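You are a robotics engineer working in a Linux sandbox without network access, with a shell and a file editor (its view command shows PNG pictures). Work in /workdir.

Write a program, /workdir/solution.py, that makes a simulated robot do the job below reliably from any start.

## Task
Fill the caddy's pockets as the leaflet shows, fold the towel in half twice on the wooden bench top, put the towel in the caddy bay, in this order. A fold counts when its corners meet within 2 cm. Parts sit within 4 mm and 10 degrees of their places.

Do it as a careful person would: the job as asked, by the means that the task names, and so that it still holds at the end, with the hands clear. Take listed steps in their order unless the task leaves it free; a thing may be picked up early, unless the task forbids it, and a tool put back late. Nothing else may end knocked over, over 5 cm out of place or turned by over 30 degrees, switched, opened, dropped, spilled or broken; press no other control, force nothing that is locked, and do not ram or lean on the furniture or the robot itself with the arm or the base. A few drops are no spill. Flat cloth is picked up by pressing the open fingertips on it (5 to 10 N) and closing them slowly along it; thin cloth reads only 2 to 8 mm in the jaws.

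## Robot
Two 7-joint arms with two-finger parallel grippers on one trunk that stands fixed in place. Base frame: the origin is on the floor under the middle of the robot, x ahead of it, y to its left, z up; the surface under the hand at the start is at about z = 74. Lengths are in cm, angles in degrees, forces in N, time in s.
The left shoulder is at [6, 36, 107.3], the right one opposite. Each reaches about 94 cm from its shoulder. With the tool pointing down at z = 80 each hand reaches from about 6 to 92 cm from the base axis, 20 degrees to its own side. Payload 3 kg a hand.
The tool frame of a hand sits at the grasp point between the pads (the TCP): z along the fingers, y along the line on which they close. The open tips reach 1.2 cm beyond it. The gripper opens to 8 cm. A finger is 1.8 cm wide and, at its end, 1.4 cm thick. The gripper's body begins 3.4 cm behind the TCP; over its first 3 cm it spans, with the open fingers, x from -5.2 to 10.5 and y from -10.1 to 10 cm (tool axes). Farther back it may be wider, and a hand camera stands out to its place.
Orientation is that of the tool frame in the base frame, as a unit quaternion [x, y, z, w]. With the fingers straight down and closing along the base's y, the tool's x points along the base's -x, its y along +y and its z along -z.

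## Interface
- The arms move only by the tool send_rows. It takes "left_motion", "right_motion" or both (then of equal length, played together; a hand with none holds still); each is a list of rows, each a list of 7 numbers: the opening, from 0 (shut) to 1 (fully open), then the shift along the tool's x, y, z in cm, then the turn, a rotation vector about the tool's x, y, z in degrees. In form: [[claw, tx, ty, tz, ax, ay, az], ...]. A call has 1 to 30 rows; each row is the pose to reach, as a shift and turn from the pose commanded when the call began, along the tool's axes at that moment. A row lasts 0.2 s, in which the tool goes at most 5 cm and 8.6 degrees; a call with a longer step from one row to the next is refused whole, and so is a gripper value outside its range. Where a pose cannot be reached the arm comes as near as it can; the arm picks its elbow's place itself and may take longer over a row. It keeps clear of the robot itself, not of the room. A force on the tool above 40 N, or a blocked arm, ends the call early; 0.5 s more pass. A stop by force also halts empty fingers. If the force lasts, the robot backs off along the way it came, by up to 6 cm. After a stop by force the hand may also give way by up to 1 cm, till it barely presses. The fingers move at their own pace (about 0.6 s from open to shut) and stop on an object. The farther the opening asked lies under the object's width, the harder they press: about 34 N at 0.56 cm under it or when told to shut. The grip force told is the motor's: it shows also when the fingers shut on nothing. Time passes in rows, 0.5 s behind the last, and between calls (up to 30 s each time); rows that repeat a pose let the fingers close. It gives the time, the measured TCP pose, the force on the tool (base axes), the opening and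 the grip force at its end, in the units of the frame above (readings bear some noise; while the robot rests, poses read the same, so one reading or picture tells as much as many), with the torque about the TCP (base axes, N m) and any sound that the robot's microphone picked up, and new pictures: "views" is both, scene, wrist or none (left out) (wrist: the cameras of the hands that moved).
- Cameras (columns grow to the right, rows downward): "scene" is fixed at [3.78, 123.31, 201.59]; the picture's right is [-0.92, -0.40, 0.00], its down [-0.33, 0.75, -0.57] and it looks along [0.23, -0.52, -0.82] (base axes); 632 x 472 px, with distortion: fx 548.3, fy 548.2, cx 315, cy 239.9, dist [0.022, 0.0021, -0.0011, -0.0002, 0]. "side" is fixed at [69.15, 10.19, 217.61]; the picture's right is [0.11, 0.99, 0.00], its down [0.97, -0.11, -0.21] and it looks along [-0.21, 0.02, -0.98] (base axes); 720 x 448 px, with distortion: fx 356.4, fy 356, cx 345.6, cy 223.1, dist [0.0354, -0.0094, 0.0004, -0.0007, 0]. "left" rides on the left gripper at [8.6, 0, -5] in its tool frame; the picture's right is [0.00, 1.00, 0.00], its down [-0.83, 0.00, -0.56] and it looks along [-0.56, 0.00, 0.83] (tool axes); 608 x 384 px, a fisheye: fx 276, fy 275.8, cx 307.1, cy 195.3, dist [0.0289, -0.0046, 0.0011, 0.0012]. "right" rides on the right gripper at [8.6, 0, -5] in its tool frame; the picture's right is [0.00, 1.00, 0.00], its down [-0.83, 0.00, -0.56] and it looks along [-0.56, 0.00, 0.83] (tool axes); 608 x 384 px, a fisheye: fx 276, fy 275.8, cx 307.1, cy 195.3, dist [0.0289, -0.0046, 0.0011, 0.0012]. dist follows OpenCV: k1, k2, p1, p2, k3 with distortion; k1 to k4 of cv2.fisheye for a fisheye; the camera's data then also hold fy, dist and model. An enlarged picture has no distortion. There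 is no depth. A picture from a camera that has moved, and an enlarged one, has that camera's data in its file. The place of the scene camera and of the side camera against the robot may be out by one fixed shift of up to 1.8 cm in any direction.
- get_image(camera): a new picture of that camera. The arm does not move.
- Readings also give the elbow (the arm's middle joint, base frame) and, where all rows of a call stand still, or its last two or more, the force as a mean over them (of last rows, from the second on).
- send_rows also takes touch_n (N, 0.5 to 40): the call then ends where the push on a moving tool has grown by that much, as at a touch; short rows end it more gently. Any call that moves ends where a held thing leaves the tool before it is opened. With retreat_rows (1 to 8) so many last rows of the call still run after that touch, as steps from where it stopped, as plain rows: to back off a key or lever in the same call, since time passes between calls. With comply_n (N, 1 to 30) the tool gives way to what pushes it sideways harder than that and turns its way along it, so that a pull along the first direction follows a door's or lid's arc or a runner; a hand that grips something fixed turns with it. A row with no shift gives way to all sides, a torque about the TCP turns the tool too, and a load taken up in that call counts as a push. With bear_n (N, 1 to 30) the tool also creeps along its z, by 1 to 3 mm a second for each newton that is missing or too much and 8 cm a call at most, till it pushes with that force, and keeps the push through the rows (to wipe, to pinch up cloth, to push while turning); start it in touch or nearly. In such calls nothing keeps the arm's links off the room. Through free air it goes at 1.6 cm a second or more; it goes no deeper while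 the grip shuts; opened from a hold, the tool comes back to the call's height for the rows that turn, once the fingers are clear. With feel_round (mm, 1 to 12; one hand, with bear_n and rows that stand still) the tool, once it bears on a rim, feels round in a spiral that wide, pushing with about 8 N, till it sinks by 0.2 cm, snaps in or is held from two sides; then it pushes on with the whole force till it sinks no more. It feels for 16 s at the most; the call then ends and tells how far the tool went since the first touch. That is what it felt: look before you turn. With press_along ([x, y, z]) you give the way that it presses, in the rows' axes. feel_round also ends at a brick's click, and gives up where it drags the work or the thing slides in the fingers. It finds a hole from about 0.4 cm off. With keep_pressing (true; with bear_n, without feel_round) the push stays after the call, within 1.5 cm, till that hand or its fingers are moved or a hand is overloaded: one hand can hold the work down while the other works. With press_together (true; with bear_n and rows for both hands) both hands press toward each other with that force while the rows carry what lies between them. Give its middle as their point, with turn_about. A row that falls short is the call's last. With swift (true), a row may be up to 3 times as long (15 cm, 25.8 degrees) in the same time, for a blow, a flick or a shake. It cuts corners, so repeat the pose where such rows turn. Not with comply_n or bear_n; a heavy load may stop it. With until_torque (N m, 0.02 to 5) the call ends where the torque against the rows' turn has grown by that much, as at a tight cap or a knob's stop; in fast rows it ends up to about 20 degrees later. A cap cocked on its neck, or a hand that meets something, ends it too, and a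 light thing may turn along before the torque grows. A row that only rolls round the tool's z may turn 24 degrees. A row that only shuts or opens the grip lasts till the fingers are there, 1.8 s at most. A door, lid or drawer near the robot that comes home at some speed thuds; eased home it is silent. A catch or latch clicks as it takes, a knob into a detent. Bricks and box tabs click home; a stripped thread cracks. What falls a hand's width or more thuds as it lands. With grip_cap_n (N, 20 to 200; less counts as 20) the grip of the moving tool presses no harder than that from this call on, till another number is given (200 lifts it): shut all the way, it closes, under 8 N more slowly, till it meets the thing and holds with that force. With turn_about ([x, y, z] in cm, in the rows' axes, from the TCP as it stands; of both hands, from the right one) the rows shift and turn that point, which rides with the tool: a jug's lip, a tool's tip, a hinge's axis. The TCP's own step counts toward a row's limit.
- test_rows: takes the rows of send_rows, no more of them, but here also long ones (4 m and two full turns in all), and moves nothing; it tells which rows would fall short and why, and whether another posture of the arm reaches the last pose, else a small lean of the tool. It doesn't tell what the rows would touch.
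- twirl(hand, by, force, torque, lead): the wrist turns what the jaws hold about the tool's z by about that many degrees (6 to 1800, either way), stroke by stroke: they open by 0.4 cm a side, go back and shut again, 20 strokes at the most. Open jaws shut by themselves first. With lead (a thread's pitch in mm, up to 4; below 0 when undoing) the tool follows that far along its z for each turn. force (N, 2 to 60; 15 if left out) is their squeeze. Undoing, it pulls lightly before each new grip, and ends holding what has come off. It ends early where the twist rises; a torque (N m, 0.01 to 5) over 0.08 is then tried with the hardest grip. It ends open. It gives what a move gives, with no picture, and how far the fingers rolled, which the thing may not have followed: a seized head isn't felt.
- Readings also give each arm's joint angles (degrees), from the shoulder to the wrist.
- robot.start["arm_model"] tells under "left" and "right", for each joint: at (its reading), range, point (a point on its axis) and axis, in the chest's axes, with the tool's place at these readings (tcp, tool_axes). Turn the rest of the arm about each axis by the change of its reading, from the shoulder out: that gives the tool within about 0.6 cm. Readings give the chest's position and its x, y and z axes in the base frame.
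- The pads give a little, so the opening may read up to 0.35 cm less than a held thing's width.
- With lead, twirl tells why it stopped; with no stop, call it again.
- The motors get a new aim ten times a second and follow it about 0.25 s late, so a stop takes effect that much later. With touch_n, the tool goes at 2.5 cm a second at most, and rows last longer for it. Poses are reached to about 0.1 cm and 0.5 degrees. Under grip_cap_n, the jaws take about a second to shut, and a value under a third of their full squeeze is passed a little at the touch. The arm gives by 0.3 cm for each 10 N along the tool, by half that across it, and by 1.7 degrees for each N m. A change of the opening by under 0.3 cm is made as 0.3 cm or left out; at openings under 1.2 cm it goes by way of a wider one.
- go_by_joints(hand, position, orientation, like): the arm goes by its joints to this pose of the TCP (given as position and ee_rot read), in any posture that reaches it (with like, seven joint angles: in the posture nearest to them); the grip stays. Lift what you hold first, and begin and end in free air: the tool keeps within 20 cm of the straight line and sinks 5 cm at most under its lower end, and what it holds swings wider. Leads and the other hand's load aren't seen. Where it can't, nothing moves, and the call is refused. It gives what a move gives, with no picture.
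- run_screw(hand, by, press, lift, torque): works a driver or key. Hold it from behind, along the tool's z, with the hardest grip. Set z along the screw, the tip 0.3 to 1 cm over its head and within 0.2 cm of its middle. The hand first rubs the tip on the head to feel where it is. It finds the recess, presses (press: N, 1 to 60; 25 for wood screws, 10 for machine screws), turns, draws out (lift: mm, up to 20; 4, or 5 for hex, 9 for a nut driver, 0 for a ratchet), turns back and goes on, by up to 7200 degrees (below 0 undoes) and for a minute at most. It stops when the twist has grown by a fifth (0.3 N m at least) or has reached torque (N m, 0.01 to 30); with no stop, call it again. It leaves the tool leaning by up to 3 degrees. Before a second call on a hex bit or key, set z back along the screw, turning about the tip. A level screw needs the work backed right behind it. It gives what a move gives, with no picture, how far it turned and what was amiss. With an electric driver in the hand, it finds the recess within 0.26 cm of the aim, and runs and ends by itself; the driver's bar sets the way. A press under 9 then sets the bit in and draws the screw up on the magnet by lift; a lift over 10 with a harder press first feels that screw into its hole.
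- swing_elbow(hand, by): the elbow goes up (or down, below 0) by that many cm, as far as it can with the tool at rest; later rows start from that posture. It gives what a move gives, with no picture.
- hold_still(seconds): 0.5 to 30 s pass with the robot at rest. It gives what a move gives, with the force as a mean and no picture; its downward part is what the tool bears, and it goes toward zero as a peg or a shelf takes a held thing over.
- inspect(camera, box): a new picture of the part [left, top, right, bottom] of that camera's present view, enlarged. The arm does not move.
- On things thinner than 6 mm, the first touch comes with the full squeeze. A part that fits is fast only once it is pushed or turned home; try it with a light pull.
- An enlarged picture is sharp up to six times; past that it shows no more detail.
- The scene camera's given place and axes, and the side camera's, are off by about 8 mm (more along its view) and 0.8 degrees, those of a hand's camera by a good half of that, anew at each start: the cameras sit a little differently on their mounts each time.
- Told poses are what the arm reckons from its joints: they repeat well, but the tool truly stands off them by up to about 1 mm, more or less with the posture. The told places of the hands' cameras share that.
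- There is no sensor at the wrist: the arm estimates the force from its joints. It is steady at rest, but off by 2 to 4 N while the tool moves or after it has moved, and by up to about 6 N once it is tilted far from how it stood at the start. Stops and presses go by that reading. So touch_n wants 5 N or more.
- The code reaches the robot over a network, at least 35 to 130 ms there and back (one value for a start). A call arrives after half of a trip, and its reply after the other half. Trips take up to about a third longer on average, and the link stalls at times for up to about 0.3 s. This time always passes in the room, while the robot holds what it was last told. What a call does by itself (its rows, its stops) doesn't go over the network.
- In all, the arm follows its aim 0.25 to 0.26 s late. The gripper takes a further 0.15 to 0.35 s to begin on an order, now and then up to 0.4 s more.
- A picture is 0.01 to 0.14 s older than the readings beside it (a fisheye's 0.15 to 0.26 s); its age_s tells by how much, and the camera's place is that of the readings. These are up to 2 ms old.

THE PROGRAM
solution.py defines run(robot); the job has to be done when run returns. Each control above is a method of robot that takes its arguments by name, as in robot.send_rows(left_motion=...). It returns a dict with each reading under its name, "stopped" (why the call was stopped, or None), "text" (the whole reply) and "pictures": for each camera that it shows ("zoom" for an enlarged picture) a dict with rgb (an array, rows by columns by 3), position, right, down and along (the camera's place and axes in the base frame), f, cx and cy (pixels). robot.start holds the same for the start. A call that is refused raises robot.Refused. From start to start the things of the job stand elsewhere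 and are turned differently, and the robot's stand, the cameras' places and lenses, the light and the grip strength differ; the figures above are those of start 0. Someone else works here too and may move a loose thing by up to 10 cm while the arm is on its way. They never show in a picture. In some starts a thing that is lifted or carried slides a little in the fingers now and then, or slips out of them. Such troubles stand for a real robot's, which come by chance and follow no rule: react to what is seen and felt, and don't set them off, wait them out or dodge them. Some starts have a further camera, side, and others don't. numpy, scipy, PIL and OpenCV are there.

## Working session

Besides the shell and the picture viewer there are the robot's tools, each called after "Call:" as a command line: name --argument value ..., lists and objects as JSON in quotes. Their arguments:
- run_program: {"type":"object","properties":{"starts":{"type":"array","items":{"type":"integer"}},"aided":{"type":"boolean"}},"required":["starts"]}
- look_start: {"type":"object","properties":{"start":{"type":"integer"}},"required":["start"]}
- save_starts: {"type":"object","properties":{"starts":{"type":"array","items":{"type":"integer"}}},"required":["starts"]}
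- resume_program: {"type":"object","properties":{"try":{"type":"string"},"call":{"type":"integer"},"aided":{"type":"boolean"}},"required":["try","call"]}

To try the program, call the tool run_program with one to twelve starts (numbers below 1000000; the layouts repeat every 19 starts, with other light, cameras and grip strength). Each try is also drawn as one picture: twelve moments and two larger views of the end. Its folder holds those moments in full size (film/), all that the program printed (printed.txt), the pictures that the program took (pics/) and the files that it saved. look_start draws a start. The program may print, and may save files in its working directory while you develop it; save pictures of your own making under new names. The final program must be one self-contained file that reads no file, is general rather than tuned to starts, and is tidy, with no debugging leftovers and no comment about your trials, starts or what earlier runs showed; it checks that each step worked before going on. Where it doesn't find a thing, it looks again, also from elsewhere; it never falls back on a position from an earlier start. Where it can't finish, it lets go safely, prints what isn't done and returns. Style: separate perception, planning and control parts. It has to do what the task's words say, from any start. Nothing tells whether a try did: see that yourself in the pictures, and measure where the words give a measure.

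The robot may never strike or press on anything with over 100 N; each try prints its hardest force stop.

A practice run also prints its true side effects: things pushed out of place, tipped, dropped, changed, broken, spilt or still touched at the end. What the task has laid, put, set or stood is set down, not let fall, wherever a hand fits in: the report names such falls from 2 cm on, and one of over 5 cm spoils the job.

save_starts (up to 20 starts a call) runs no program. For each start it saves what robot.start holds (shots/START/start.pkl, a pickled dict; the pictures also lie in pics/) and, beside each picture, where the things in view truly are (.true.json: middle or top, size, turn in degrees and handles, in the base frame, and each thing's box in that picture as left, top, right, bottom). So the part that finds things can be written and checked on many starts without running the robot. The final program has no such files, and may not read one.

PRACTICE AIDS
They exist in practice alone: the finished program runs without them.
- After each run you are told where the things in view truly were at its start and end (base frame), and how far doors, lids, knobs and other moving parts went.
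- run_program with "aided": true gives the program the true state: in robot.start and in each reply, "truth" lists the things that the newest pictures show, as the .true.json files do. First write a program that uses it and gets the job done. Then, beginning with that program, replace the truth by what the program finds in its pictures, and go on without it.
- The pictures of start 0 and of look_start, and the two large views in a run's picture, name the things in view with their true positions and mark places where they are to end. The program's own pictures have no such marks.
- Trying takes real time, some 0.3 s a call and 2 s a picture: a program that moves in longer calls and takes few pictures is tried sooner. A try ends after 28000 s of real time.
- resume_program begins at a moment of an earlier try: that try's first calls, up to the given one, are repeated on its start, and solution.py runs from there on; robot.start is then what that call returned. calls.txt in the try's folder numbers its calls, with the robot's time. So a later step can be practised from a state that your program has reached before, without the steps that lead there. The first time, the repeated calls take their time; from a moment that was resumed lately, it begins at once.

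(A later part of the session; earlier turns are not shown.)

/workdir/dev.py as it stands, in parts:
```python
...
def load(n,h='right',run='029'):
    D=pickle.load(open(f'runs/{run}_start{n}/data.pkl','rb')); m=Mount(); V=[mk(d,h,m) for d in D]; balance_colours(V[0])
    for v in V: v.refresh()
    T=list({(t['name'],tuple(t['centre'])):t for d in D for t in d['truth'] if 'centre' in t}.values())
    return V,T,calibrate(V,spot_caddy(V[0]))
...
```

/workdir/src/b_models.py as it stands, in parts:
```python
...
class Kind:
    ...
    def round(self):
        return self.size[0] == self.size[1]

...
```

```bash
cd /workdir; ls runs | tail -8; for s in 4 9 10 14 0; do echo == $s; cut -c1-330 runs/034_start$s/log.txt; done; cat mont.py
```

```text
033_start17
033_start3
033_start6
034_start0
034_start10
034_start14
034_start4
034_start9
== 4
[49] prepared <[50.67  8.96 74.  ] yaw -0.5 z [0. 0. 1.]> [-0.18 -0.06  0.5  -0.01 -0.    0.  ] leaflet <[71.  12.5 74. ] yaw 0.0 z [0. 0. 1.]> wall 23.29981211783329
[58] #0 45.9 [[56.0, 35.6, 74.1], [56.3, 45.3, 77.2], [48.7, 45.8, 74.1], [41.6, 23.5, 74.1]] area 324 [(41.5,23.8 a97 s8/12), (52.4,25.4 a129 s11/3), (61.9,34.6 a86 s3/4), (55.6,45.5 a89 s6/6), (48.6,44.9 a101 s4/8)]
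[61] #1 48.6 [[56.0, 35.6, 74.1], [56.3, 45.3, 77.2], [48.7, 45.8, 74.1], [41.6, 23.5, 74.1]] area 341 [(41.5,32.9 a136 s12/10), (54.2,21.4 a59 s9/3), (63.9,34.9 a101 s5/4), (56.1,45.9 a68 s2/6), (48.3,45.7 a95 s4/4)]
[77] sweep left [56.13 45.88] yaw -19 -> [55.16 42.87 75.46] w0.2
[116] #2 68.9 [[46.0, 34.5, 74.2], [55.6, 49.1, 82.3], [39.5, 23.3, 74.3], [29.0, 34.5, 59.6]] area 621 [(29.1,24.4 a99 s6/5), (34.2,23.8 a152 s4/2), (39.4,26.4 a147 s4/31), (60.3,63.7 a40 s33/8), (26.9,35.1 a142 s7/3)]
[122] #3 70.8 [[50.9, 40.0, 74.1], [62.8, 57.7, 82.3], [43.5, 27.2, 74.3], [31.6, 43.8, 65.7]] area 744 [(29.6,36.1 a119 s6/15), (43.3,27.5 a91 s15/38), (64.8,71.3 a22 s6/5), (30.2,52.6 a96 s3/2)]
[129] #4 72.8 [[59.1, 47.2, 74.1], [69.5, 65.8, 82.3], [52.5, 33.9, 74.3], [29.0, 48.4, 74.0]] area 683 [(31.1,46.9 a118 s5/17), (52.3,34.1 a88 s23/19), (61.3,50.9 a36 s19/2), (56.1,51.8 a160 s2/3), (62.2,53.2 a81 s10/3), (67.2,75.3 a20 s6/15), (32.5,51.7 a131 s2/5)]
[140] #5 74.6 [[65.0, 52.9, 74.1], [74.9, 72.3, 82.5], [58.9, 39.5, 74.3], [35.1, 53.2, 74.1]] area 569 [(39.0,50.4 a138 s2/22), (58.8,39.7 a88 s22/13), (64.2,50.3 a109 s12/2), (62.4,57.2 a86 s5/3), (62.9,60.7 a93 s4/5), (68.5,79.0 a34 s6/9), (38.1,55.9 a88 s3/5)]
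[140] SPREAD False
[158] #6 86.0 [[65.0, 52.9, 74.1], [76.3, 72.4, 74.1], [58.9, 39.5, 74.3], [35.1, 53.2, 74.1]] area 668 [(35.1,53.2 a89 s10/16), (58.7,39.8 a90 s24/32), (75.0,73.2 a34 s6/2)]
[163] #7 90.4 [[65.0, 52.9, 74.1], [76.3, 72.4, 74.1], [58.9, 39.5, 74.3], [35.1, 53.2, 74.1]] area 368 [(35.2,53.5 a91 s11/20), (55.8,41.7 a65 s22/2), (59.6,47.5 a119 s4/5), (61.6,56.3 a102 s5/14), (48.2,65.1 a126 s7/11)]
[176] sweep left [35.21 53.66] yaw -89 -> [38.52 53.7  75.35] w0.22
[216] #8 106.0 [[37.8, 26.0, 74.1], [33.5, 31.6, 74.1], [44.1, 30.9, 75.6], [54.2, 49.8, 80.1]] area 628 [(29.5,29.8 a132 s6/8), (37.4,26.0 a83 s8/5), (42.9,28.8 a156 s3/7), (50.2,27.6 a101 s7/37), (63.0,63.4 a99 s6/3), (57.4,67.0 a69 s3/12)]
[225] #9 108.0 [[40.5, 32.9, 74.3], [32.5, 33.1, 74.1], [52.7, 38.3, 74.3], [61.4, 57.8, 80.1]] area 741 [(31.2,34.1 a143 s6/2), (60.0,35.6 a106 s8/8), (67.8,76.4 a0 s9/11), (28.0,45.3 a111 s8/9)]
[234] #10 109.7 [[46.2, 39.1, 74.3], [34.6, 38.0, 74.1], [58.3, 44.5, 74.3], [66.7, 64.1, 80.1]] area 626 [(34.6,38.1 a87 s13/30), (66.1,42.4 a105 s6/2), (66.7,51.5 a74 s3/4), (65.1,72.1 a25 s7/15), (34.1,51.1 a116 s27/12)]
[241] #11 110.9 [[48.5, 42.2, 74.3], [36.9, 41.1, 74.1], [60.5, 47.5, 74.4], [69.1, 67.2, 80.1]] area 559 [(37.0,41.4 a90 s13/30), (68.2,45.0 a103 s6/2), (67.8,51.7 a87 s4/5), (62.8,56.8 a99 s2/3), (65.7,73.7 a25 s9/12), (37.2,54.4 a132 s24/6)]
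[241] SPREAD False
[263] #12 123.9 [[48.5, 42.2, 74.3], [36.9, 41.1, 74.1], [60.4, 47.4, 74.3], [68.5, 69.4, 76.9]] area 594 [(37.0,41.3 a88 s10/30), (67.3,44.4 a110 s30/19), (69.6,70.0 a79 s3/39), (36.5,51.2 a108 s38/10)]
== 9
[47] prepared <[50.26 19.04 74.  ] yaw 0.8 z [0. 0. 1.]> [-0.02 -0.1   0.4   0.01 -0.    0.01] leaflet <[69. 13. 74.] yaw 0.0 z [0. 0. 1.]> wall 33.44170597429856
[56] #0 43.6 [[57.4, 46.6, 74.1], [57.3, 59.9, 77.2], [48.6, 55.7, 74.1], [42.9, 38.4, 74.1]] area 266 [(43.5,38.8 a106 s4/5), (55.6,39.1 a92 s4/6), (61.4,46.7 a67 s5/4), (58.4,58.2 a78 s4/3), (41.7,44.0 a153 s9/2)]
[63] #1 49.7 [[57.4, 46.6, 74.1], [57.3, 59.9, 77.2], [48.6, 55.7, 74.1], [42.9, 38.4, 74.1]] area 260 [(40.3,43.7 a88 s2/2), (44.5,38.6 a122 s4/8), (53.8,39.4 a125 s4/4), (61.0,46.8 a31 s3/14), (51.8,56.9 a113 s13/4), (43.0,59.0 a70 s5/6)]
[78] sweep left [53.96 39.55] yaw -126 -> [51.42 41.41 75.5 ] w0.29
[125] #2 68.7 [[36.9, 52.1, 74.1], [41.8, 37.0, 74.3], [42.3, 50.8, 75.3], [57.2, 57.6, 74.1]] area 442 [(39.4,38.8 a94 s3/4), (57.8,60.8 a119 s3/4), (59.3,72.2 a132 s5/2), (57.6,82.2 a35 s4/26), (35.3,51.2 a125 s10/11)]
[125] SPREAD False
[144] #3 79.9 [[37.1, 52.2, 74.1], [41.8, 37.0, 74.3], [42.3, 50.8, 75.3], [57.1, 59.3, 74.1]] area 274 [(40.1,38.2 a129 s3/4), (42.8,36.1 a94 s4/11), (57.6,56.1 a112 s3/4), (59.0,59.4 a65 s4/6), (53.4,61.8 a134 s5/16), (36.3,51.4 a68 s3/3)]
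[150] #4 85.5 [[37.1, 52.2, 74.1], [41.8, 37.0, 74.3], [42.3, 50.8, 75.3], [57.1, 59.3, 74.1]] area 172 [(39.0,38.5 a133 s3/4), (42.1,35.6 a82 s4/11), (49.8,44.5 a106 s11/13), (42.2,56.1 a90 s4/7), (34.1,50.7 a102 s4/9)]
[160] sweep left [42.89 36.55] yaw -131 -> [40.43 38.72 75.52] w0.19
[193] #5 101.4 [[44.2, 54.6, 74.4], [53.4, 55.8, 77.3], [33.0, 37.7, 74.1], [37.3, 44.1, 74.1]] area 508 [(58.8,81.2 a19 s7/17), (40.9,64.5 a138 s2/15), (34.3,46.3 a116 s8/3), (33.0,38.6 a59 s2/5)]
[200] #6 102.8 [[47.9, 59.1, 74.4], [57.1, 60.5, 77.3], [37.4, 40.0, 74.1], [41.0, 47.7, 74.2]] area 487 [(37.1,40.4 a63 s7/5), (60.6,83.1 a30 s4/14), (43.0,66.4 a148 s2/13), (38.5,51.1 a136 s8/3)]
[200] SPREAD False
[217] #7 114.0 [[47.9, 60.1, 74.4], [57.2, 60.4, 74.6], [37.4, 40.1, 74.1], [41.0, 47.7, 74.1]] area 433 [(41.0,37.6 a107 s4/4), (63.0,68.2 a52 s5/19), (44.1,66.9 a118 s19/14), (38.8,47.6 a141 s9/2), (37.5,40.1 a86 s7/5)]
== 10
[47] prepared <[50.49  9.05 74.  ] yaw -0.4 z [0. 0. 1.]> [-0.51  0.06  0.49 -0.01  0.    0.01] leaflet <[75.5 10.5 74. ] yaw 0.0 z [0. 0. 1.]> wall 23.366071502921614
[56] #0 44.5 [[51.8, 41.7, 74.1], [51.8, 52.9, 74.1], [53.7, 45.0, 77.9], [45.4, 34.4, 75.9]] area 241 [(39.0,33.2 a87 s3/5), (51.1,32.0 a112 s8/6), (56.6,39.1 a103 s4/3), (57.3,46.8 a122 s5/7), (51.6,52.6 a84 s7/7), (39.4,39.4 a150 s6/4)]
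[60] #1 47.2 [[51.8, 41.7, 74.1], [51.8, 52.9, 74.1], [53.7, 45.0, 77.9], [45.4, 34.4, 75.9]] area 274 [(39.6,37.5 a134 s8/5), (41.9,33.6 a139 s5/3), (50.9,29.2 a89 s6/8), (59.6,38.2 a89 s4/4), (51.6,52.8 a86 s8/7), (41.7,44.5 a134 s2/8)]
[72] sweep left [51.71 52.82] yaw 0 -> [51.77 49.6  75.46] w0.1
[72] SPREAD False
[94] #2 67.8 [[51.9, 41.6, 74.1], [51.8, 51.3, 74.1], [53.6, 45.3, 77.9], [44.9, 34.3, 75.6]] area 243 [(38.9,32.1 a99 s7/4), (50.7,31.4 a111 s10/4), (56.6,38.7 a109 s4/4), (57.3,45.0 a126 s4/8), (51.6,50.9 a89 s7/6), (40.6,44.3 a126 s3/7)]
[97] #3 70.2 [[51.9, 41.6, 74.1], [51.8, 51.3, 74.1], [53.6, 45.3, 77.9], [44.9, 34.3, 75.6]] area 249 [(41.6,34.0 a123 s11/4), (44.0,31.7 a137 s4/7), (50.5,29.7 a102 s5/8), (59.6,38.2 a91 s5/4), (59.1,46.5 a107 s5/9), (51.7,51.1 a91 s9/5), (42.4,44.6 a123 s5/11)]
[109] sweep left [51.63 51.08] yaw 8 -> [52.2  47.86 75.44] w0.0
[109] SPREAD False
[128] #4 88.9 [[52.4, 41.0, 74.1], [52.9, 49.4, 74.1], [54.2, 43.9, 77.2], [44.5, 34.1, 75.5]] area 241 [(38.9,31.6 a98 s4/10), (49.6,30.5 a117 s10/5), (56.8,37.2 a117 s5/4), (58.1,43.6 a127 s4/8), (53.1,48.9 a97 s8/6), (41.1,44.2 a123 s3/8)]
== 14
[50] prepared <[50.52 -0.91 74.  ] yaw 0.1 z [0. 0. 1.]> [ 0.31 -0.24 -0.39 -0.    0.    0.  ] leaflet <[ 75.  -14.5  74. ] yaw 0.0 z [0. 0. 1.]> wall 13.326847050312086
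[58] #0 45.7 [[62.0, 33.4, 74.1], [65.2, 42.5, 77.4], [55.6, 47.2, 74.1], [43.9, 26.7, 74.1]] area 324 [(68.0,31.1 a83 s7/4), (65.3,42.5 a80 s5/7), (55.4,46.7 a84 s8/5), (44.1,26.9 a92 s12/11)]
[62] #1 49.3 [[62.0, 33.4, 74.1], [65.2, 42.5, 77.4], [55.6, 47.2, 74.1], [43.9, 26.7, 74.1]] area 437 [(44.1,26.6 a92 s13/18), (64.5,23.3 a96 s5/3), (72.9,31.8 a121 s5/3), (71.8,37.7 a132 s3/5), (68.2,43.1 a91 s1/4), (57.3,44.6 a116 s5/5), (51.9,45.0 a112 s5/14)]
[72] sweep left [44.02 26.69] yaw -64 -> [46.91 28.14 75.36] w0.24
[107] #2 65.5 [[35.6, 13.4, 77.1], [33.2, 18.0, 74.1], [48.4, 29.8, 74.1], [54.9, 39.8, 80.7]] area 746 [(30.6,15.3 a111 s8/4), (35.9,13.4 a179 s2/4), (42.7,12.0 a129 s6/4), (53.2,14.5 a1 s8/8), (59.5,62.3 a22 s7/2), (49.7,52.7 a96 s13/3)]
[113] #3 67.2 [[41.1, 18.2, 74.5], [36.7, 22.5, 74.1], [52.2, 32.3, 74.1], [60.9, 46.9, 80.7]] area 711 [(35.6,14.2 a6 s4/18), (53.6,14.1 a4 s18/6), (50.0,17.2 a144 s3/25), (58.9,39.9 a140 s26/2), (61.0,63.1 a19 s10/6), (31.9,22.4 a109 s16/10)]
[118] #4 68.7 [[45.5, 23.5, 74.3], [37.5, 23.0, 74.1], [56.6, 37.1, 74.1], [65.3, 52.2, 80.7]] area 619 [(35.8,22.9 a99 s20/3), (52.3,19.3 a108 s15/8), (61.2,41.0 a88 s23/3), (60.7,62.2 a27 s9/8)]
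[123] #5 69.8 [[47.0, 25.3, 74.3], [39.0, 24.8, 74.1], [58.1, 38.9, 74.1], [66.9, 53.9, 80.7]] area 584 [(37.3,24.7 a99 s20/2), (53.7,21.1 a109 s15/7), (62.3,41.5 a70 s21/4), (60.8,62.3 a24 s9/6)]
[133] #6 72.3 [[47.0, 25.3, 74.3], [39.0, 24.8, 74.1], [58.1, 38.9, 74.1], [66.9, 53.9, 80.7]] area 757 [(37.4,24.7 a107 s20/3), (55.3,21.0 a105 s16/31), (67.4,67.9 a55 s4/4)]
[149] sweep right [37.42 24.78] yaw 113 -> [40.41 26.24 75.35] w0.32
[169]    86.4 stopped in row 3 (left hand): the force on the tool changed  l [ 37.98  60.2  108.05] F[-1.4 -3.4 -0.6] w0.24 [[5.13, 0.47]]
[169] stretched 44.9 [-1.4 -3.4 -0.6] [-0.2  3.9 -0.7] 0.24 0.28
[171] #7 86.4 [[38.4, 29.7, 88.1], [37.8, 14.2, 106.3], [31.7, 47.5, 91.6], [38.0, 60.1, 106.8]] 
[187] #8 92.0 [[37.6, 27.5, 74.2], [52.5, 12.6, 79.0], [36.1, 45.7, 74.1], [52.8, 57.5, 79.3]] 
[201] #9 97.1 [[37.1, 26.8, 74.1], [52.5, 12.6, 79.0], [36.7, 45.5, 74.1], [54.6, 52.5, 75.8]] area 553 [(37.2,26.6 a92 s8/17), (48.7,12.3 a122 s2/2), (57.2,11.6 a74 s2/3), (52.6,54.5 a81 s3/5), (36.8,45.3 a93 s13/14)]
[201] choice [((52.6,54.5 a81 s3/5), 2.5, 41.2), ((36.8,45.3 a93 s13/14), 0.5, 35.7)]
[209] #10 99.6 [[37.1, 26.8, 74.1], [52.5, 12.6, 79.0], [36.7, 45.5, 74.1], [54.6, 52.5, 75.8]] area 650 [(41.4,23.8 a136 s10/10), (56.5,-0.9 a25 s6/8), (55.5,51.0 a110 s3/5), (52.2,51.6 a140 s4/6), (36.9,45.3 a91 s16/14)]
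[227] sweep left [36.93 45.27] yaw -113 -> [40.05 43.9  75.38] w0.17
[246]    111.4 stopped in row 2 (left hand): the force on the tool changed  l [ 37.95  50.38 107.92] F[-1.2 -2.6  0.4] w0.17 [[14.95, 0.4]]
[246] stretched 35.1 [-1.2 -2.6  0.4] [0.5 2.2 0.3] 0.17 0.28
[247] #11 111.4 [[38.7, 15.2, 82.1], [38.0, 14.2, 106.7], [38.0, 50.4, 106.6], [39.4, 52.7, 85.1]] 
[263] #12 116.6 [[37.0, 17.0, 74.1], [53.9, 15.8, 86.1], [54.0, 51.0, 86.2], [39.1, 55.1, 74.1]] 
[269] SPREAD True
[281] #13 130.5 [[37.3, 17.1, 74.1], [53.6, 17.5, 76.2], [55.0, 54.3, 74.4], [39.0, 55.1, 74.1]] area 647 [(37.5,17.3 a91 s38/13), (52.9,15.3 a72 s2/40), (55.0,55.2 a92 s39/14), (39.2,55.4 a103 s4/38)]
== 0
[49] prepared <[50.53  9.04 74.  ] yaw -0.1 z [0. 0. 1.]> [-0.09 -0.34 -0.25 -0.    0.01  0.  ] leaflet <[73.5 -4.5 74. ] yaw 0.0 z [0. 0. 1.]> wall 23.26607371649863
[57] #0 46.7 [[55.9, 37.6, 74.1], [53.2, 50.4, 75.6], [51.2, 48.2, 74.1], [39.9, 30.4, 74.1]] area 231 [(40.4,31.1 a89 s8/5), (52.5,30.3 a93 s4/2), (59.4,37.6 a65 s3/5), (59.5,45.5 a124 s5/6), (55.6,48.7 a96 s6/4), (50.7,47.2 a168 s2/6), (41.3,39.0 a180 s2/8)]
[62] #1 50.7 [[55.9, 37.6, 74.1], [53.2, 50.4, 75.6], [51.2, 48.2, 74.1], [39.9, 30.4, 74.1]] area 331 [(40.1,31.1 a94 s9/15), (56.0,28.9 a118 s16/3), (58.5,33.2 a156 s3/3), (65.7,40.1 a90 s2/4), (62.9,43.5 a172 s4/2), (59.3,46.6 a131 s4/8), (41.3,39.5 a148 s2/9)]
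[75] sweep left [40.07 32.09] yaw -88 -> [43.42 32.25 75.41] w0.34
[112] #2 68.8 [[41.3, 21.9, 78.6], [31.2, 29.9, 74.1], [41.6, 33.8, 76.8], [55.6, 48.9, 80.7]] area 696 [(29.1,30.1 a100 s16/4), (35.6,23.9 a1 s5/15), (50.9,23.8 a3 s15/5), (50.9,32.4 a117 s2/17), (61.7,63.4 a93 s4/3), (57.4,66.4 a72 s3/15), (33.0,46.0 a134 s5/16)]
[118] #3 70.5 [[51.6, 23.3, 77.1], [31.2, 29.9, 74.1], [43.3, 43.3, 74.2], [60.3, 54.4, 80.7]] area 902 [(29.1,29.6 a96 s12/3), (51.5,25.8 a122 s10/26), (61.5,48.4 a146 s25/2), (64.4,73.4 a35 s4/10), (37.1,57.3 a111 s5/8), (34.3,45.3 a100 s3/4), (32.2,41.8 a106 s4/11)]
[125] #4 72.6 [[60.4, 29.2, 74.1], [36.4, 38.4, 74.1], [50.6, 52.5, 74.2], [67.4, 62.9, 80.8]] area 383 [(60.2,29.3 a86 s25/14), (64.2,42.6 a94 s14/3), (62.2,47.2 a97 s3/2), (58.8,51.8 a73 s3/3), (54.2,48.6 a142 s3/3), (49.2,47.4 a132 s3/9), (41.2,49.2 a99 s9/4), (35.7,41.2 a97 s3/2)]
[133] #5 73.9 [[61.7, 30.7, 74.1], [37.7, 40.1, 74.1], [52.1, 54.2, 74.2], [69.1, 64.8, 80.8]] area 343 [(36.7,40.8 a78 s4/3), (61.5,30.9 a86 s25/12), (65.2,43.4 a98 s12/7), (62.6,47.2 a7 s2/2), (59.6,53.4 a56 s2/3), (54.9,49.9 a120 s3/4), (50.7,48.2 a91 s3/3), (45.5,49.2 a136 s4/3), (41.2,47.1 a158 s2/3)]
[133] SPREAD False
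[154] #6 86.6 [[61.7, 30.7, 74.1], [37.7, 40.1, 74.1], [52.0, 54.3, 74.2], [67.9, 67.0, 77.9]] area 820 [(37.0,40.1 a89 s24/2), (47.9,35.2 a90 s11/23), (48.9,34.8 a88 s23/12), (61.0,31.0 a87 s12/21), (72.2,66.9 a90 s16/5), (67.8,68.8 a132 s4/6), (62.0,66.7 a105 s6/2), (60.9,66.6 a99 s2/3), (44.4,63.0 a123 s12/24)]
[160] #7 92.7 [[61.7, 30.7, 74.1], [37.7, 40.1, 74.1], [52.0, 54.3, 74.2], [67.9, 67.0, 77.9]] area 357 [(35.9,40.5 a103 s18/3), (61.1,31.5 a51 s25/3), (52.1,53.9 a120 s5/8), (42.6,57.4 a77 s2/18)]
[164] #8 96.8 [[61.7, 30.7, 74.1], [37.7, 40.1, 74.1], [52.0, 54.3, 74.2], [67.9, 67.0, 77.9]] area 390 [(61.3,30.7 a86 s25/22), (67.9,52.1 a81 s22/7), (62.1,53.0 a152 s5/1), (55.2,52.8 a123 s4/4), (35.6,40.8 a62 s8/4)]
[168] #9 100.9 [[61.7, 30.7, 74.1], [37.7, 40.1, 74.1], [52.0, 54.3, 74.2], [67.9, 67.0, 77.9]] area 233 [(49.8,34.5 a101 s9/11), (60.8,31.0 a88 s11/15), (63.4,50.2 a134 s6/6), (57.9,52.6 a123 s6/5), (54.1,50.2 a139 s5/6)]
[181] sweep left [60.79 30.97] yaw -155 -> [59.54 33.87 75.4 ] w0.18
[224] #10 117.4 [[54.5, 50.5, 80.8], [41.6, 31.7, 74.7], [29.8, 36.9, 65.8], [40.5, 26.4, 75.2]] area 420 [(30.5,33.1 a78 s7/4), (39.3,26.3 a51 s9/32), (58.6,64.3 a41 s21/17)]
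[233] #11 119.3 [[60.3, 57.7, 80.6], [49.4, 37.7, 74.2], [29.1, 43.0, 68.9], [45.3, 30.5, 74.1]] area 462 [(32.9,45.4 a27 s3/2), (34.5,40.2 a63 s3/10), (45.6,29.3 a81 s2/12), (53.4,47.0 a58 s2/2), (56.6,48.7 a90 s5/10), (62.6,69.6 a63 s5/3), (39.5,50.3 a119 s3/4)]
[247] #12 123.3 [[60.3, 57.6, 80.6], [49.4, 37.7, 74.2], [29.4, 43.0, 68.9], [45.3, 30.5, 74.1]] area 617 [(32.3,40.2 a104 s8/7), (45.7,29.7 a73 s2/20), (55.4,46.3 a103 s19/4), (57.0,49.1 a116 s4/39), (78.3,80.8 a16 s39/36), (35.1,48.6 a132 s6/8)]
[262] sweep right [45.65 29.72] yaw 9 -> [45.28 33.02 75.42] w0.27
[291]    136.5 stopped in row 2 (left hand): the force on the tool changed  l [ 38.15  56.98 108.1 ] F[-1.1 -2.7  1. ] w0.17 [[18.29, 0.23]]
[291] stretched 31.7 [-1.1 -2.7  1. ] [ 0.4  3.7 -0.9] 0.17 0.27
[293] #13 136.5 [[38.2, 57.7, 106.8], [29.3, 53.2, 84.3], [42.3, 22.1, 85.0], [37.9, 24.5, 106.3]] 
[314] #14 142.7 [[54.0, 58.6, 90.6], [40.0, 59.7, 75.1], [39.7, 23.3, 74.1], [54.1, 26.3, 90.4]] 
[331] #15 148.4 [[66.0, 51.8, 75.1], [41.2, 57.5, 75.1], [39.7, 23.3, 74.1], [54.0, 26.3, 90.4]] area 856 [(39.4,23.7 a97 s33/5), (49.7,11.9 a23 s10/4), (51.4,17.3 a92 s2/3), (52.5,15.2 a129 s4/10), (61.9,4.7 a22 s2/28), (57.6,31.6 a156 s12/3), (58.3,34.7 a98 s2/6), (66.0,52.1 a87 s6/9), (41.0,56.9 a87 s12/6)]
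[331] choice [((66.0,52.1 a87 s6/9), 1.6, 32.8), ((41.0,56.9 a87 s12/6), 0.2, 36.9)]
[341] #16 151.5 [[66.0, 51.8, 75.1], [41.2, 57.5, 75.1], [39.7, 23.3, 74.1], [54.1, 26.3, 90.4]] area 1353 [(51.5,-11.2 a22 s36/36), (54.3,-14.3 a82 s2/1), (58.3,-18.6 a159 s5/2), (61.6,-20.0 a91 s3/2), (66.0,-17.0 a133 s4/5), (63.3,14.2 a129 s17/5), (61.1,19.0 a36 s5/5), (63.4,48.6 a132 s7/8), (60.9,56.3 a125 s8/6), (41.3,57.5 
[360] sweep left [41.37 57.56] yaw -139 -> [43.47 55.12 75.4 ] w0.25
[377]    163.3 stopped in row 2 (left hand): the force on the tool changed  l [ 38.04  59.95 107.79] F[0.5 0.3 0.5] w0.25 [[15.32, 0.26]]
[377] stretched 34.7 [0.5 0.3 0.5] [ 1.9 -2.  -2. ] 0.25 0.27
[379] #17 163.3 [[38.4, 52.2, 85.5], [38.0, 59.6, 107.6], [40.1, 30.2, 86.3], [38.2, 24.2, 106.9]] 
[395] #18 168.8 [[40.8, 53.4, 74.1], [54.0, 60.6, 87.7], [40.6, 31.3, 74.1], [54.0, 26.2, 86.6]] 
[401] SPREAD True
[413] #19 185.3 [[40.9, 52.7, 74.1], [54.6, 64.1, 74.4], [40.3, 29.8, 74.1], [53.8, 22.7, 76.6]] area 485 [(40.7,30.1 a87 s15/7), (55.6,20.5 a71 s4/5), (58.5,63.0 a78 s4/4), (41.7,53.1 a93 s13/11)]
import sys,glob
from PIL import Image, ImageDraw
def mont(files,out,n=3,w=600,rot=0,label=True):
    ims=[]
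    for f in files:
        im=Image.open(f).convert('RGB') if isinstance(f,str) else Image.fromarray(f)
        if rot: im=im.rotate(rot,expand=True)
        im=im.resize((w,int(im.height*w/im.width)),Image.LANCZOS)
        if label and isinstance(f,str): ImageDraw.Draw(im).text((3,3),f.split('/')[-1][:-4],fill=(255,0,255),font_size=16)
        ims.append(im)
    h=max(i.height for i in ims); m=(len(ims)+n-1)//n
    M=Image.new('RGB',(w*min(n,len(ims)),h*m))
    for i,im in enumerate(ims): M.paste(im,((i%n)*w,(i//n)*h))
    M.save(out,quality=90)
if __name__=='__main__':
    mont(sys.argv[5:],sys.argv[1],int(sys.argv[2]),int(sys.argv[3]),int(sys.argv[4]))
```

```bash
cd /workdir; cat src/c_view.py | sed -n 1,150p; cat tw.py
```

```text
# ======================================================================================
# Perception: pictures, colours and outlines
# ======================================================================================

WOOD_RGB = vec(215, 192, 140)       # pictures are balanced so that the bench shows this colour


def ramp(value, low, high):
    return np.clip((value - low) / (high - low), 0, 1)


def band(value, *steps):
    return ramp(value, steps[0], steps[1]) * ramp(value, steps[3], steps[2])


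def colour_map(rgb, name):
    """How much each pixel looks like a colour class, from 0 to 1."""
    r, g, b = np.moveaxis(rgb, -1, 0)
    top = rgb.max(-1)
    scale = top + 20
    chroma = (top - rgb.min(-1)) / scale
    if name == 'green':
        return ramp((g - np.maximum(r, b)) / scale, 0.04, 0.24)
    if name == 'blue':
        return ramp((b - r) / scale, 0.18, 0.42) * ramp((b - g) / scale, 0.08, 0.2) * ramp((g - r) / scale, -0.02, 0.06)
    if name == 'purple':
        return ramp((b - g) / scale, 0.1, 0.35) * ramp((r - g) / scale, 0.02, 0.1)
    if name == 'yellow':
        return ramp((g - b) / (g + 20), 0.36, 0.52) * ramp(g / (r + 1), 0.68, 0.78) * ramp(g / (r + 1), 1.25, 1.1)
    if name == 'red':
        return ramp((r - g) / scale, 0.3, 0.55) * ramp((g - b) / scale, 0.12, 0.05) * ramp((r - b) / scale, 0.2, 0.4)
    if name == 'orange':
        return ramp((r - g) / scale, 0.2, 0.42) * ramp((g - b) / scale, 0.04, 0.1)
    if name == 'foam':
        return ramp(top, 170, 100) * ramp((r - b) / scale, 0.45, 0.15)
    if name == 'black':
        return ramp(top, 85, 45) * ramp(chroma, 0.5, 0.35)
    if name == 'white':
        return ramp(top, 90, 140) * ramp(chroma, 0.25, 0.14) * ramp((r - b) / scale, -0.05, 0.0)
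    if name == 'grey':
        return ramp(top, 80, 110) * ramp(chroma, 0.25, 0.12)
    if name == 'brown':
        return band(g / (r + 1), 0.66, 0.72, 0.81, 0.86) * band(b / (g + 1), 0.6, 0.67, 0.85, 0.92) * ramp(r, 50, 80)
    if name == 'wood':
        return band(g / (r + 1), 0.8, 0.85, 0.96, 1.0) * band(b / (g + 1), 0.5, 0.58, 0.85, 0.92) * ramp(r, 60, 100)
    raise KeyError(name)


def sample(image, uv):
    """Bilinear lookup at pixel positions of any shape; zero outside the picture."""
    flat = np.asarray(uv, np.float32).reshape(-1, 2)
    spare = -len(flat) % 1024
    grid = np.vstack([flat, np.zeros((spare + 1024, 2), np.float32)]).reshape(-1, 1024, 2)
    values = cv2.remap(image, grid, None, cv2.INTER_LINEAR)
    return values.reshape(-1, *image.shape[2:])[:len(flat)].reshape(*np.shape(uv)[:-1], *image.shape[2:])


@dataclass
class Mount:
    """What has been learnt about a hand camera: its true seat and its colour balance."""
    error: np.ndarray = field(default_factory=lambda: np.zeros(6))
    gain: np.ndarray = field(default_factory=lambda: np.ones(3))


class View:
    """A hand camera's picture, with the geometry that ties it to the base frame."""

    def __init__(self, picture, mount, tool, opening):
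        self.raw, self.mount, self.tool, self.opening = picture['rgb'], mount, tool, opening
        u, _, vt = np.linalg.svd(np.array([picture['right'], picture['down'], picture['along']]).T)
        self.told = Pose(picture['position'], u @ vt)
        self.centre = vec(picture['cx'], picture['cy'])
        self.focal = vec(picture['f'], picture.get('fy', picture['f']))
        self.fisheye = picture['dist'] if picture.get('model') == 'fisheye' else None
        self.refresh()

    def refresh(self):
        """Take over the mount's present calibration."""
        self.pose = self.told.nudged(self.mount.error)
        self.rgb = cv2.GaussianBlur((self.raw * self.mount.gain).astype(np.float32), (0, 0), 0.6)
        self.maps = {}

    def _bend(self, angle):
        return angle * np.polyval([*self.fisheye[::-1], 1], angle * angle)

    def project(self, points, pose=None):
        pose = pose or self.pose
        local = (np.asarray(points, float) - pose.p) @ pose.R
        xy, z = local[..., :2], local[..., 2:]
        if self.fisheye is None:
            return self.centre + self.focal * xy / np.maximum(z, 1e-3)
        radius = np.sqrt((xy * xy).sum(-1, keepdims=True)) + 1e-9
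        return self.centre + self.focal * xy / radius * self._bend(np.minimum(np.arctan2(radius, z), 1.5))

    def rays(self, uv):
        xy = (np.asarray(uv, float) - self.centre) / self.focal
        if self.fisheye is None:
            return unit(np.concatenate([xy, np.ones_like(xy[..., :1])], -1)) @ self.pose.R.T
        radius = np.linalg.norm(xy, axis=-1, keepdims=True) + 1e-9
        angles = np.linspace(0, 1.5, 300)
        angle = np.interp(radius, self._bend(angles), angles)
        return np.concatenate([xy / radius * np.sin(angle), np.cos(angle)], -1) @ self.pose.R.T

    def on_plane(self, uv, z):
        rays = self.rays(uv)
        return self.pose.p + rays * (z - self.pose.p[2]) / np.minimum(rays[..., 2:], -1e-3)

    def pixels_per_cm(self, point):
        return self.focal[0] / np.linalg.norm(point - self.pose.p)

    def region(self, points):
        """A mask of the pixels within the convex outline of some points."""
        mask = np.zeros(self.raw.shape[:2], np.float32)
        return cv2.fillConvexPoly(mask, cv2.convexHull(self.project(points).round().astype(np.int32)), 1.0)

    def without(self, things):
        """The same view with some things, each given by its corners, blanked out."""
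        hidden = np.max([1 - self.clear] + [self.region(corners) for corners in things], axis=0)
        view = copy.copy(self)
        view.maps = {'clear': 1 - cv2.dilate(hidden, np.ones((5, 5)))}
        return view

    def colour(self, name):
        if name not in self.maps:
            self.maps[name] = colour_map(self.rgb, name).astype(np.float32) * self.clear
        return self.maps[name]

    @property
    def clear(self):
        """1 where the picture shows the room, 0 where it shows the hand or lies outside the lens."""
        if 'clear' not in self.maps:
            rows, cols = self.raw.shape[:2]
            uv = np.stack(np.meshgrid(np.arange(1.5, cols, 4), np.arange(1.5, rows, 4)), -1)
            rays = self.rays(uv) @ self.tool.R
            eye = self.tool.inv()(self.pose.p)
            hidden = np.zeros(uv.shape[:2], bool)
            for low, high in hand_boxes(self.opening)[:7]:
                near, far = (low - 0.15 - eye) / rays, (high + 0.15 - eye) / rays
                enter, leave = np.minimum(near, far).max(-1), np.maximum(near, far).min(-1)
                hidden |= (enter < leave) & (leave > 0)
            if self.fisheye is not None:
                hidden |= np.linalg.norm(uv - self.centre, axis=-1) > 0.485 * cols
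            self.maps['clear'] = 1 - cv2.resize(hidden.astype(np.float32), (cols, rows))
        return self.maps['clear']


def balance_colours(view):
    """Set the camera's gains from the wooden bench, which fills much of the view."""
from dev import *
import json
def view_of(f,mount=None):
    j=json.load(open(f[:-3]+'json')); j['rgb']=cv2.imread(f)[...,::-1].copy()
    u,_,vt=np.linalg.svd(np.array([j['right'],j['down'],j['along']]).T); cam=Pose(j['position'],u@vt)
    tool=cam@Pose((8.6,0,-5),np.array([(0,1,0),(-.829,0,-.559),(-.559,0,.829)]).T).inv()
    v=View(j,mount or Mount(),tool,8.0)
    if mount is None: balance_colours(v)
    return v
def ortho(v,o=None,y0=15,y1=80,k=1.2,C=None):
    im=np.clip(sample(v.rgb,v.project(BENCH_GRID)),0,255).astype(np.uint8); im=cv2.resize(im,None,fx=k,fy=k)
    px=lambda p:tuple(int(round(a)) for a in ((p[1]+20)/CELL_CM*k,(p[0]-24)/CELL_CM*k))
    if o:
        for p in o.points: im[px(p)[1],px(p)[0]]=(0,255,255)
        for c in o.corners:
            for s,l in zip(c.sides,c.straight): cv2.line(im,px(c.tip),px(c.tip+s*min(l,3)),(0,0,255),1)
            cv2.putText(im,f'{c.doubt:.1f}',px(c.tip+2*c.outward),0,.4,(0,0,0),1)
    if C is not None:
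        for i,c in enumerate(C): cv2.putText(im,str(i+1),px(c),0,.45,(0,160,0),2)
    return im[:int(52/CELL_CM*k),px((0,y0))[0]:px((0,y1))[0]]
if __name__=='__main__':
    ims=[]
    for n in (19,20,22,25,28,29,31,33):
        D=pickle.load(open(f'runs/029_start{n}/data.pkl','rb')); v=mk(D[0],'left',Mount()); balance_colours(v)
        t=time.time(); o=Outline(towel_mask(v)); print(n,round(time.time()-t,2),round(o.area),o.corners); ims.append(ortho(v,o,10,75))
    for f in ('011_start1/pics/029','011_start1/pics/046','011_start1/pics/067','015_start1/pics/097'):
        try: v=view_of(f'runs/{f}_left.png'); o=Outline(towel_mask(v)); print(round(o.area),o.corners); ims.append(ortho(v,o,10,75))
        except Exception as e: print(e)
    mont(ims,'v/m.png',4,390)
```

```bash
cd /workdir; python mont.py v/m.png 5 320 0 runs/034_start4/o0[0-9].png runs/034_start4/o1[0-2].png runs/034_start10/o0[0-4].png runs/034_start9/o0[0-1].png; ls runs/034_start4/pics | head -50 | tr '\n' ' '
```

```text
000_left.json 000_left.png 000_right.json 000_right.png 000_scene.json 000_scene.png 000_side.json 000_side.png 003_right.json 003_right.png 006_right.json 006_right.png 009_right.json 009_right.png 011_right.json 011_right.png 015_left.json 015_left.png 018_left.json 018_left.png 020_left.json 020_left.png 023_left.json 023_left.png 025_left.json 025_left.png 028_left.json 028_left.png 030_left.json 030_left.png 033_left.json 033_left.png 043_right.json 043_right.png 045_right.json 045_right.png 047_right.json 047_right.png 050_right.json 050_right.png 056_left.json 056_left.png 058_left.json 058_left.png 061_left.json 061_left.png 069_right.json 069_right.png 071_right.json 071_right.png 
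```

View /workdir/v/m.png

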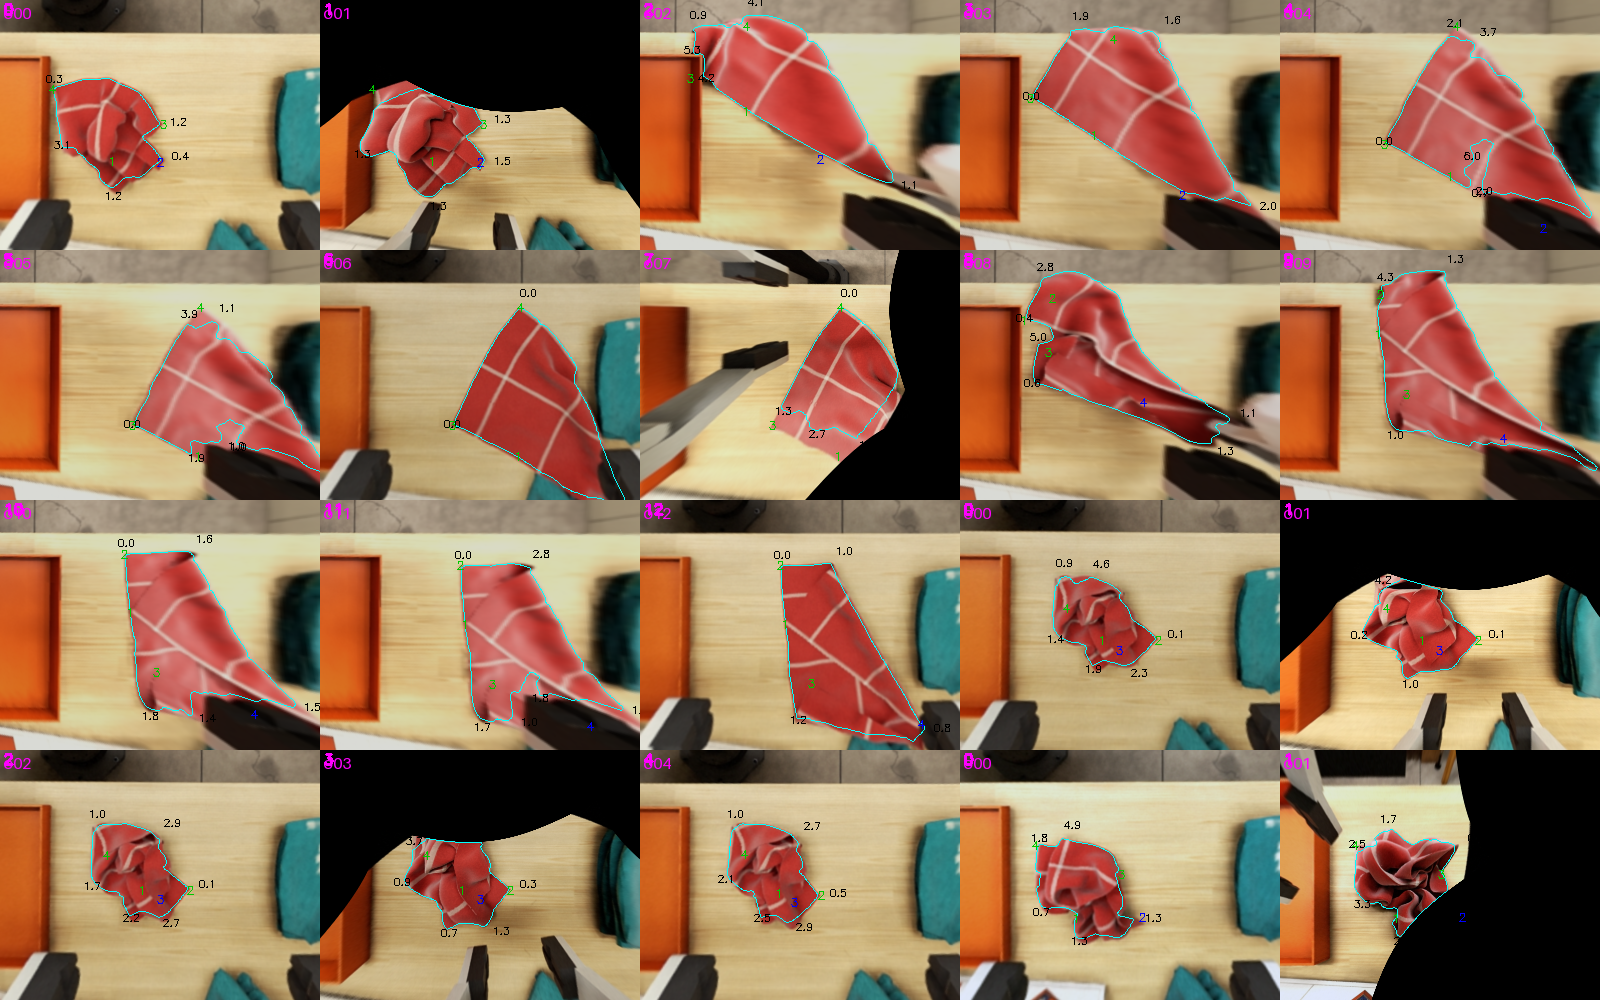

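```bash
cd /workdir; cat > t20.py <<'E'
import re,glob,ast,numpy as np,json
for f in sorted(glob.glob('runs/034_*/log.txt')):
    D=[]
    for l in open(f):
        m=re.search(r'#\d+ \S+ (\[\[.*?\]\])',l)
        if m:
            C=np.array(ast.literal_eval(m[1])); D.append([np.linalg.norm(C[i]-C[j]) for i,j in((0,1),(1,2),(2,3),(3,0),(0,2),(1,3))])
    print(f,np.max(D,0).round(1))
for s in (0,4,9,14):
    f=glob.glob(f'shots/{s}/**/*left*.true.json',recursive=True)
    for t in json.load(open(f[0])):
        if 'towel' in t['name'] or 'shirt' in t['name']: print(s,{k:v for k,v in t.items() if k not in('box',)})
E
python t20.py | cut -c1-420; python mont.py v/m.png 5 320 0 $(for s in $(seq 0 18); do ls shots/$s/pics/*scene.png; done)
```

```text
runs/034_start0/log.txt [25.8 37.2 22.  37.  41.9 41.5]
runs/034_start10/log.txt [11.2  9.  14.2 10.6  5.6 19.7]
runs/034_start14/log.txt [24.6 37.3 23.6 38.2 42.9 45.9]
runs/034_start4/log.txt [23.3 37.4 27.6 33.9 14.8 45.5]
runs/034_start9/log.txt [15.9 28.6 18.2 21.2 22.6 27. ]Traceback (most recent call last):
  File "/workdir/t20.py", line 12, in <module>
    if 'towel' in t['name'] or 'shirt' in t['name']: print(s,{k:v for k,v in t.items() if k not in('box',)})
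                  ~^^^^^^^^
TypeError: string indices must be integers, not 'str'
```

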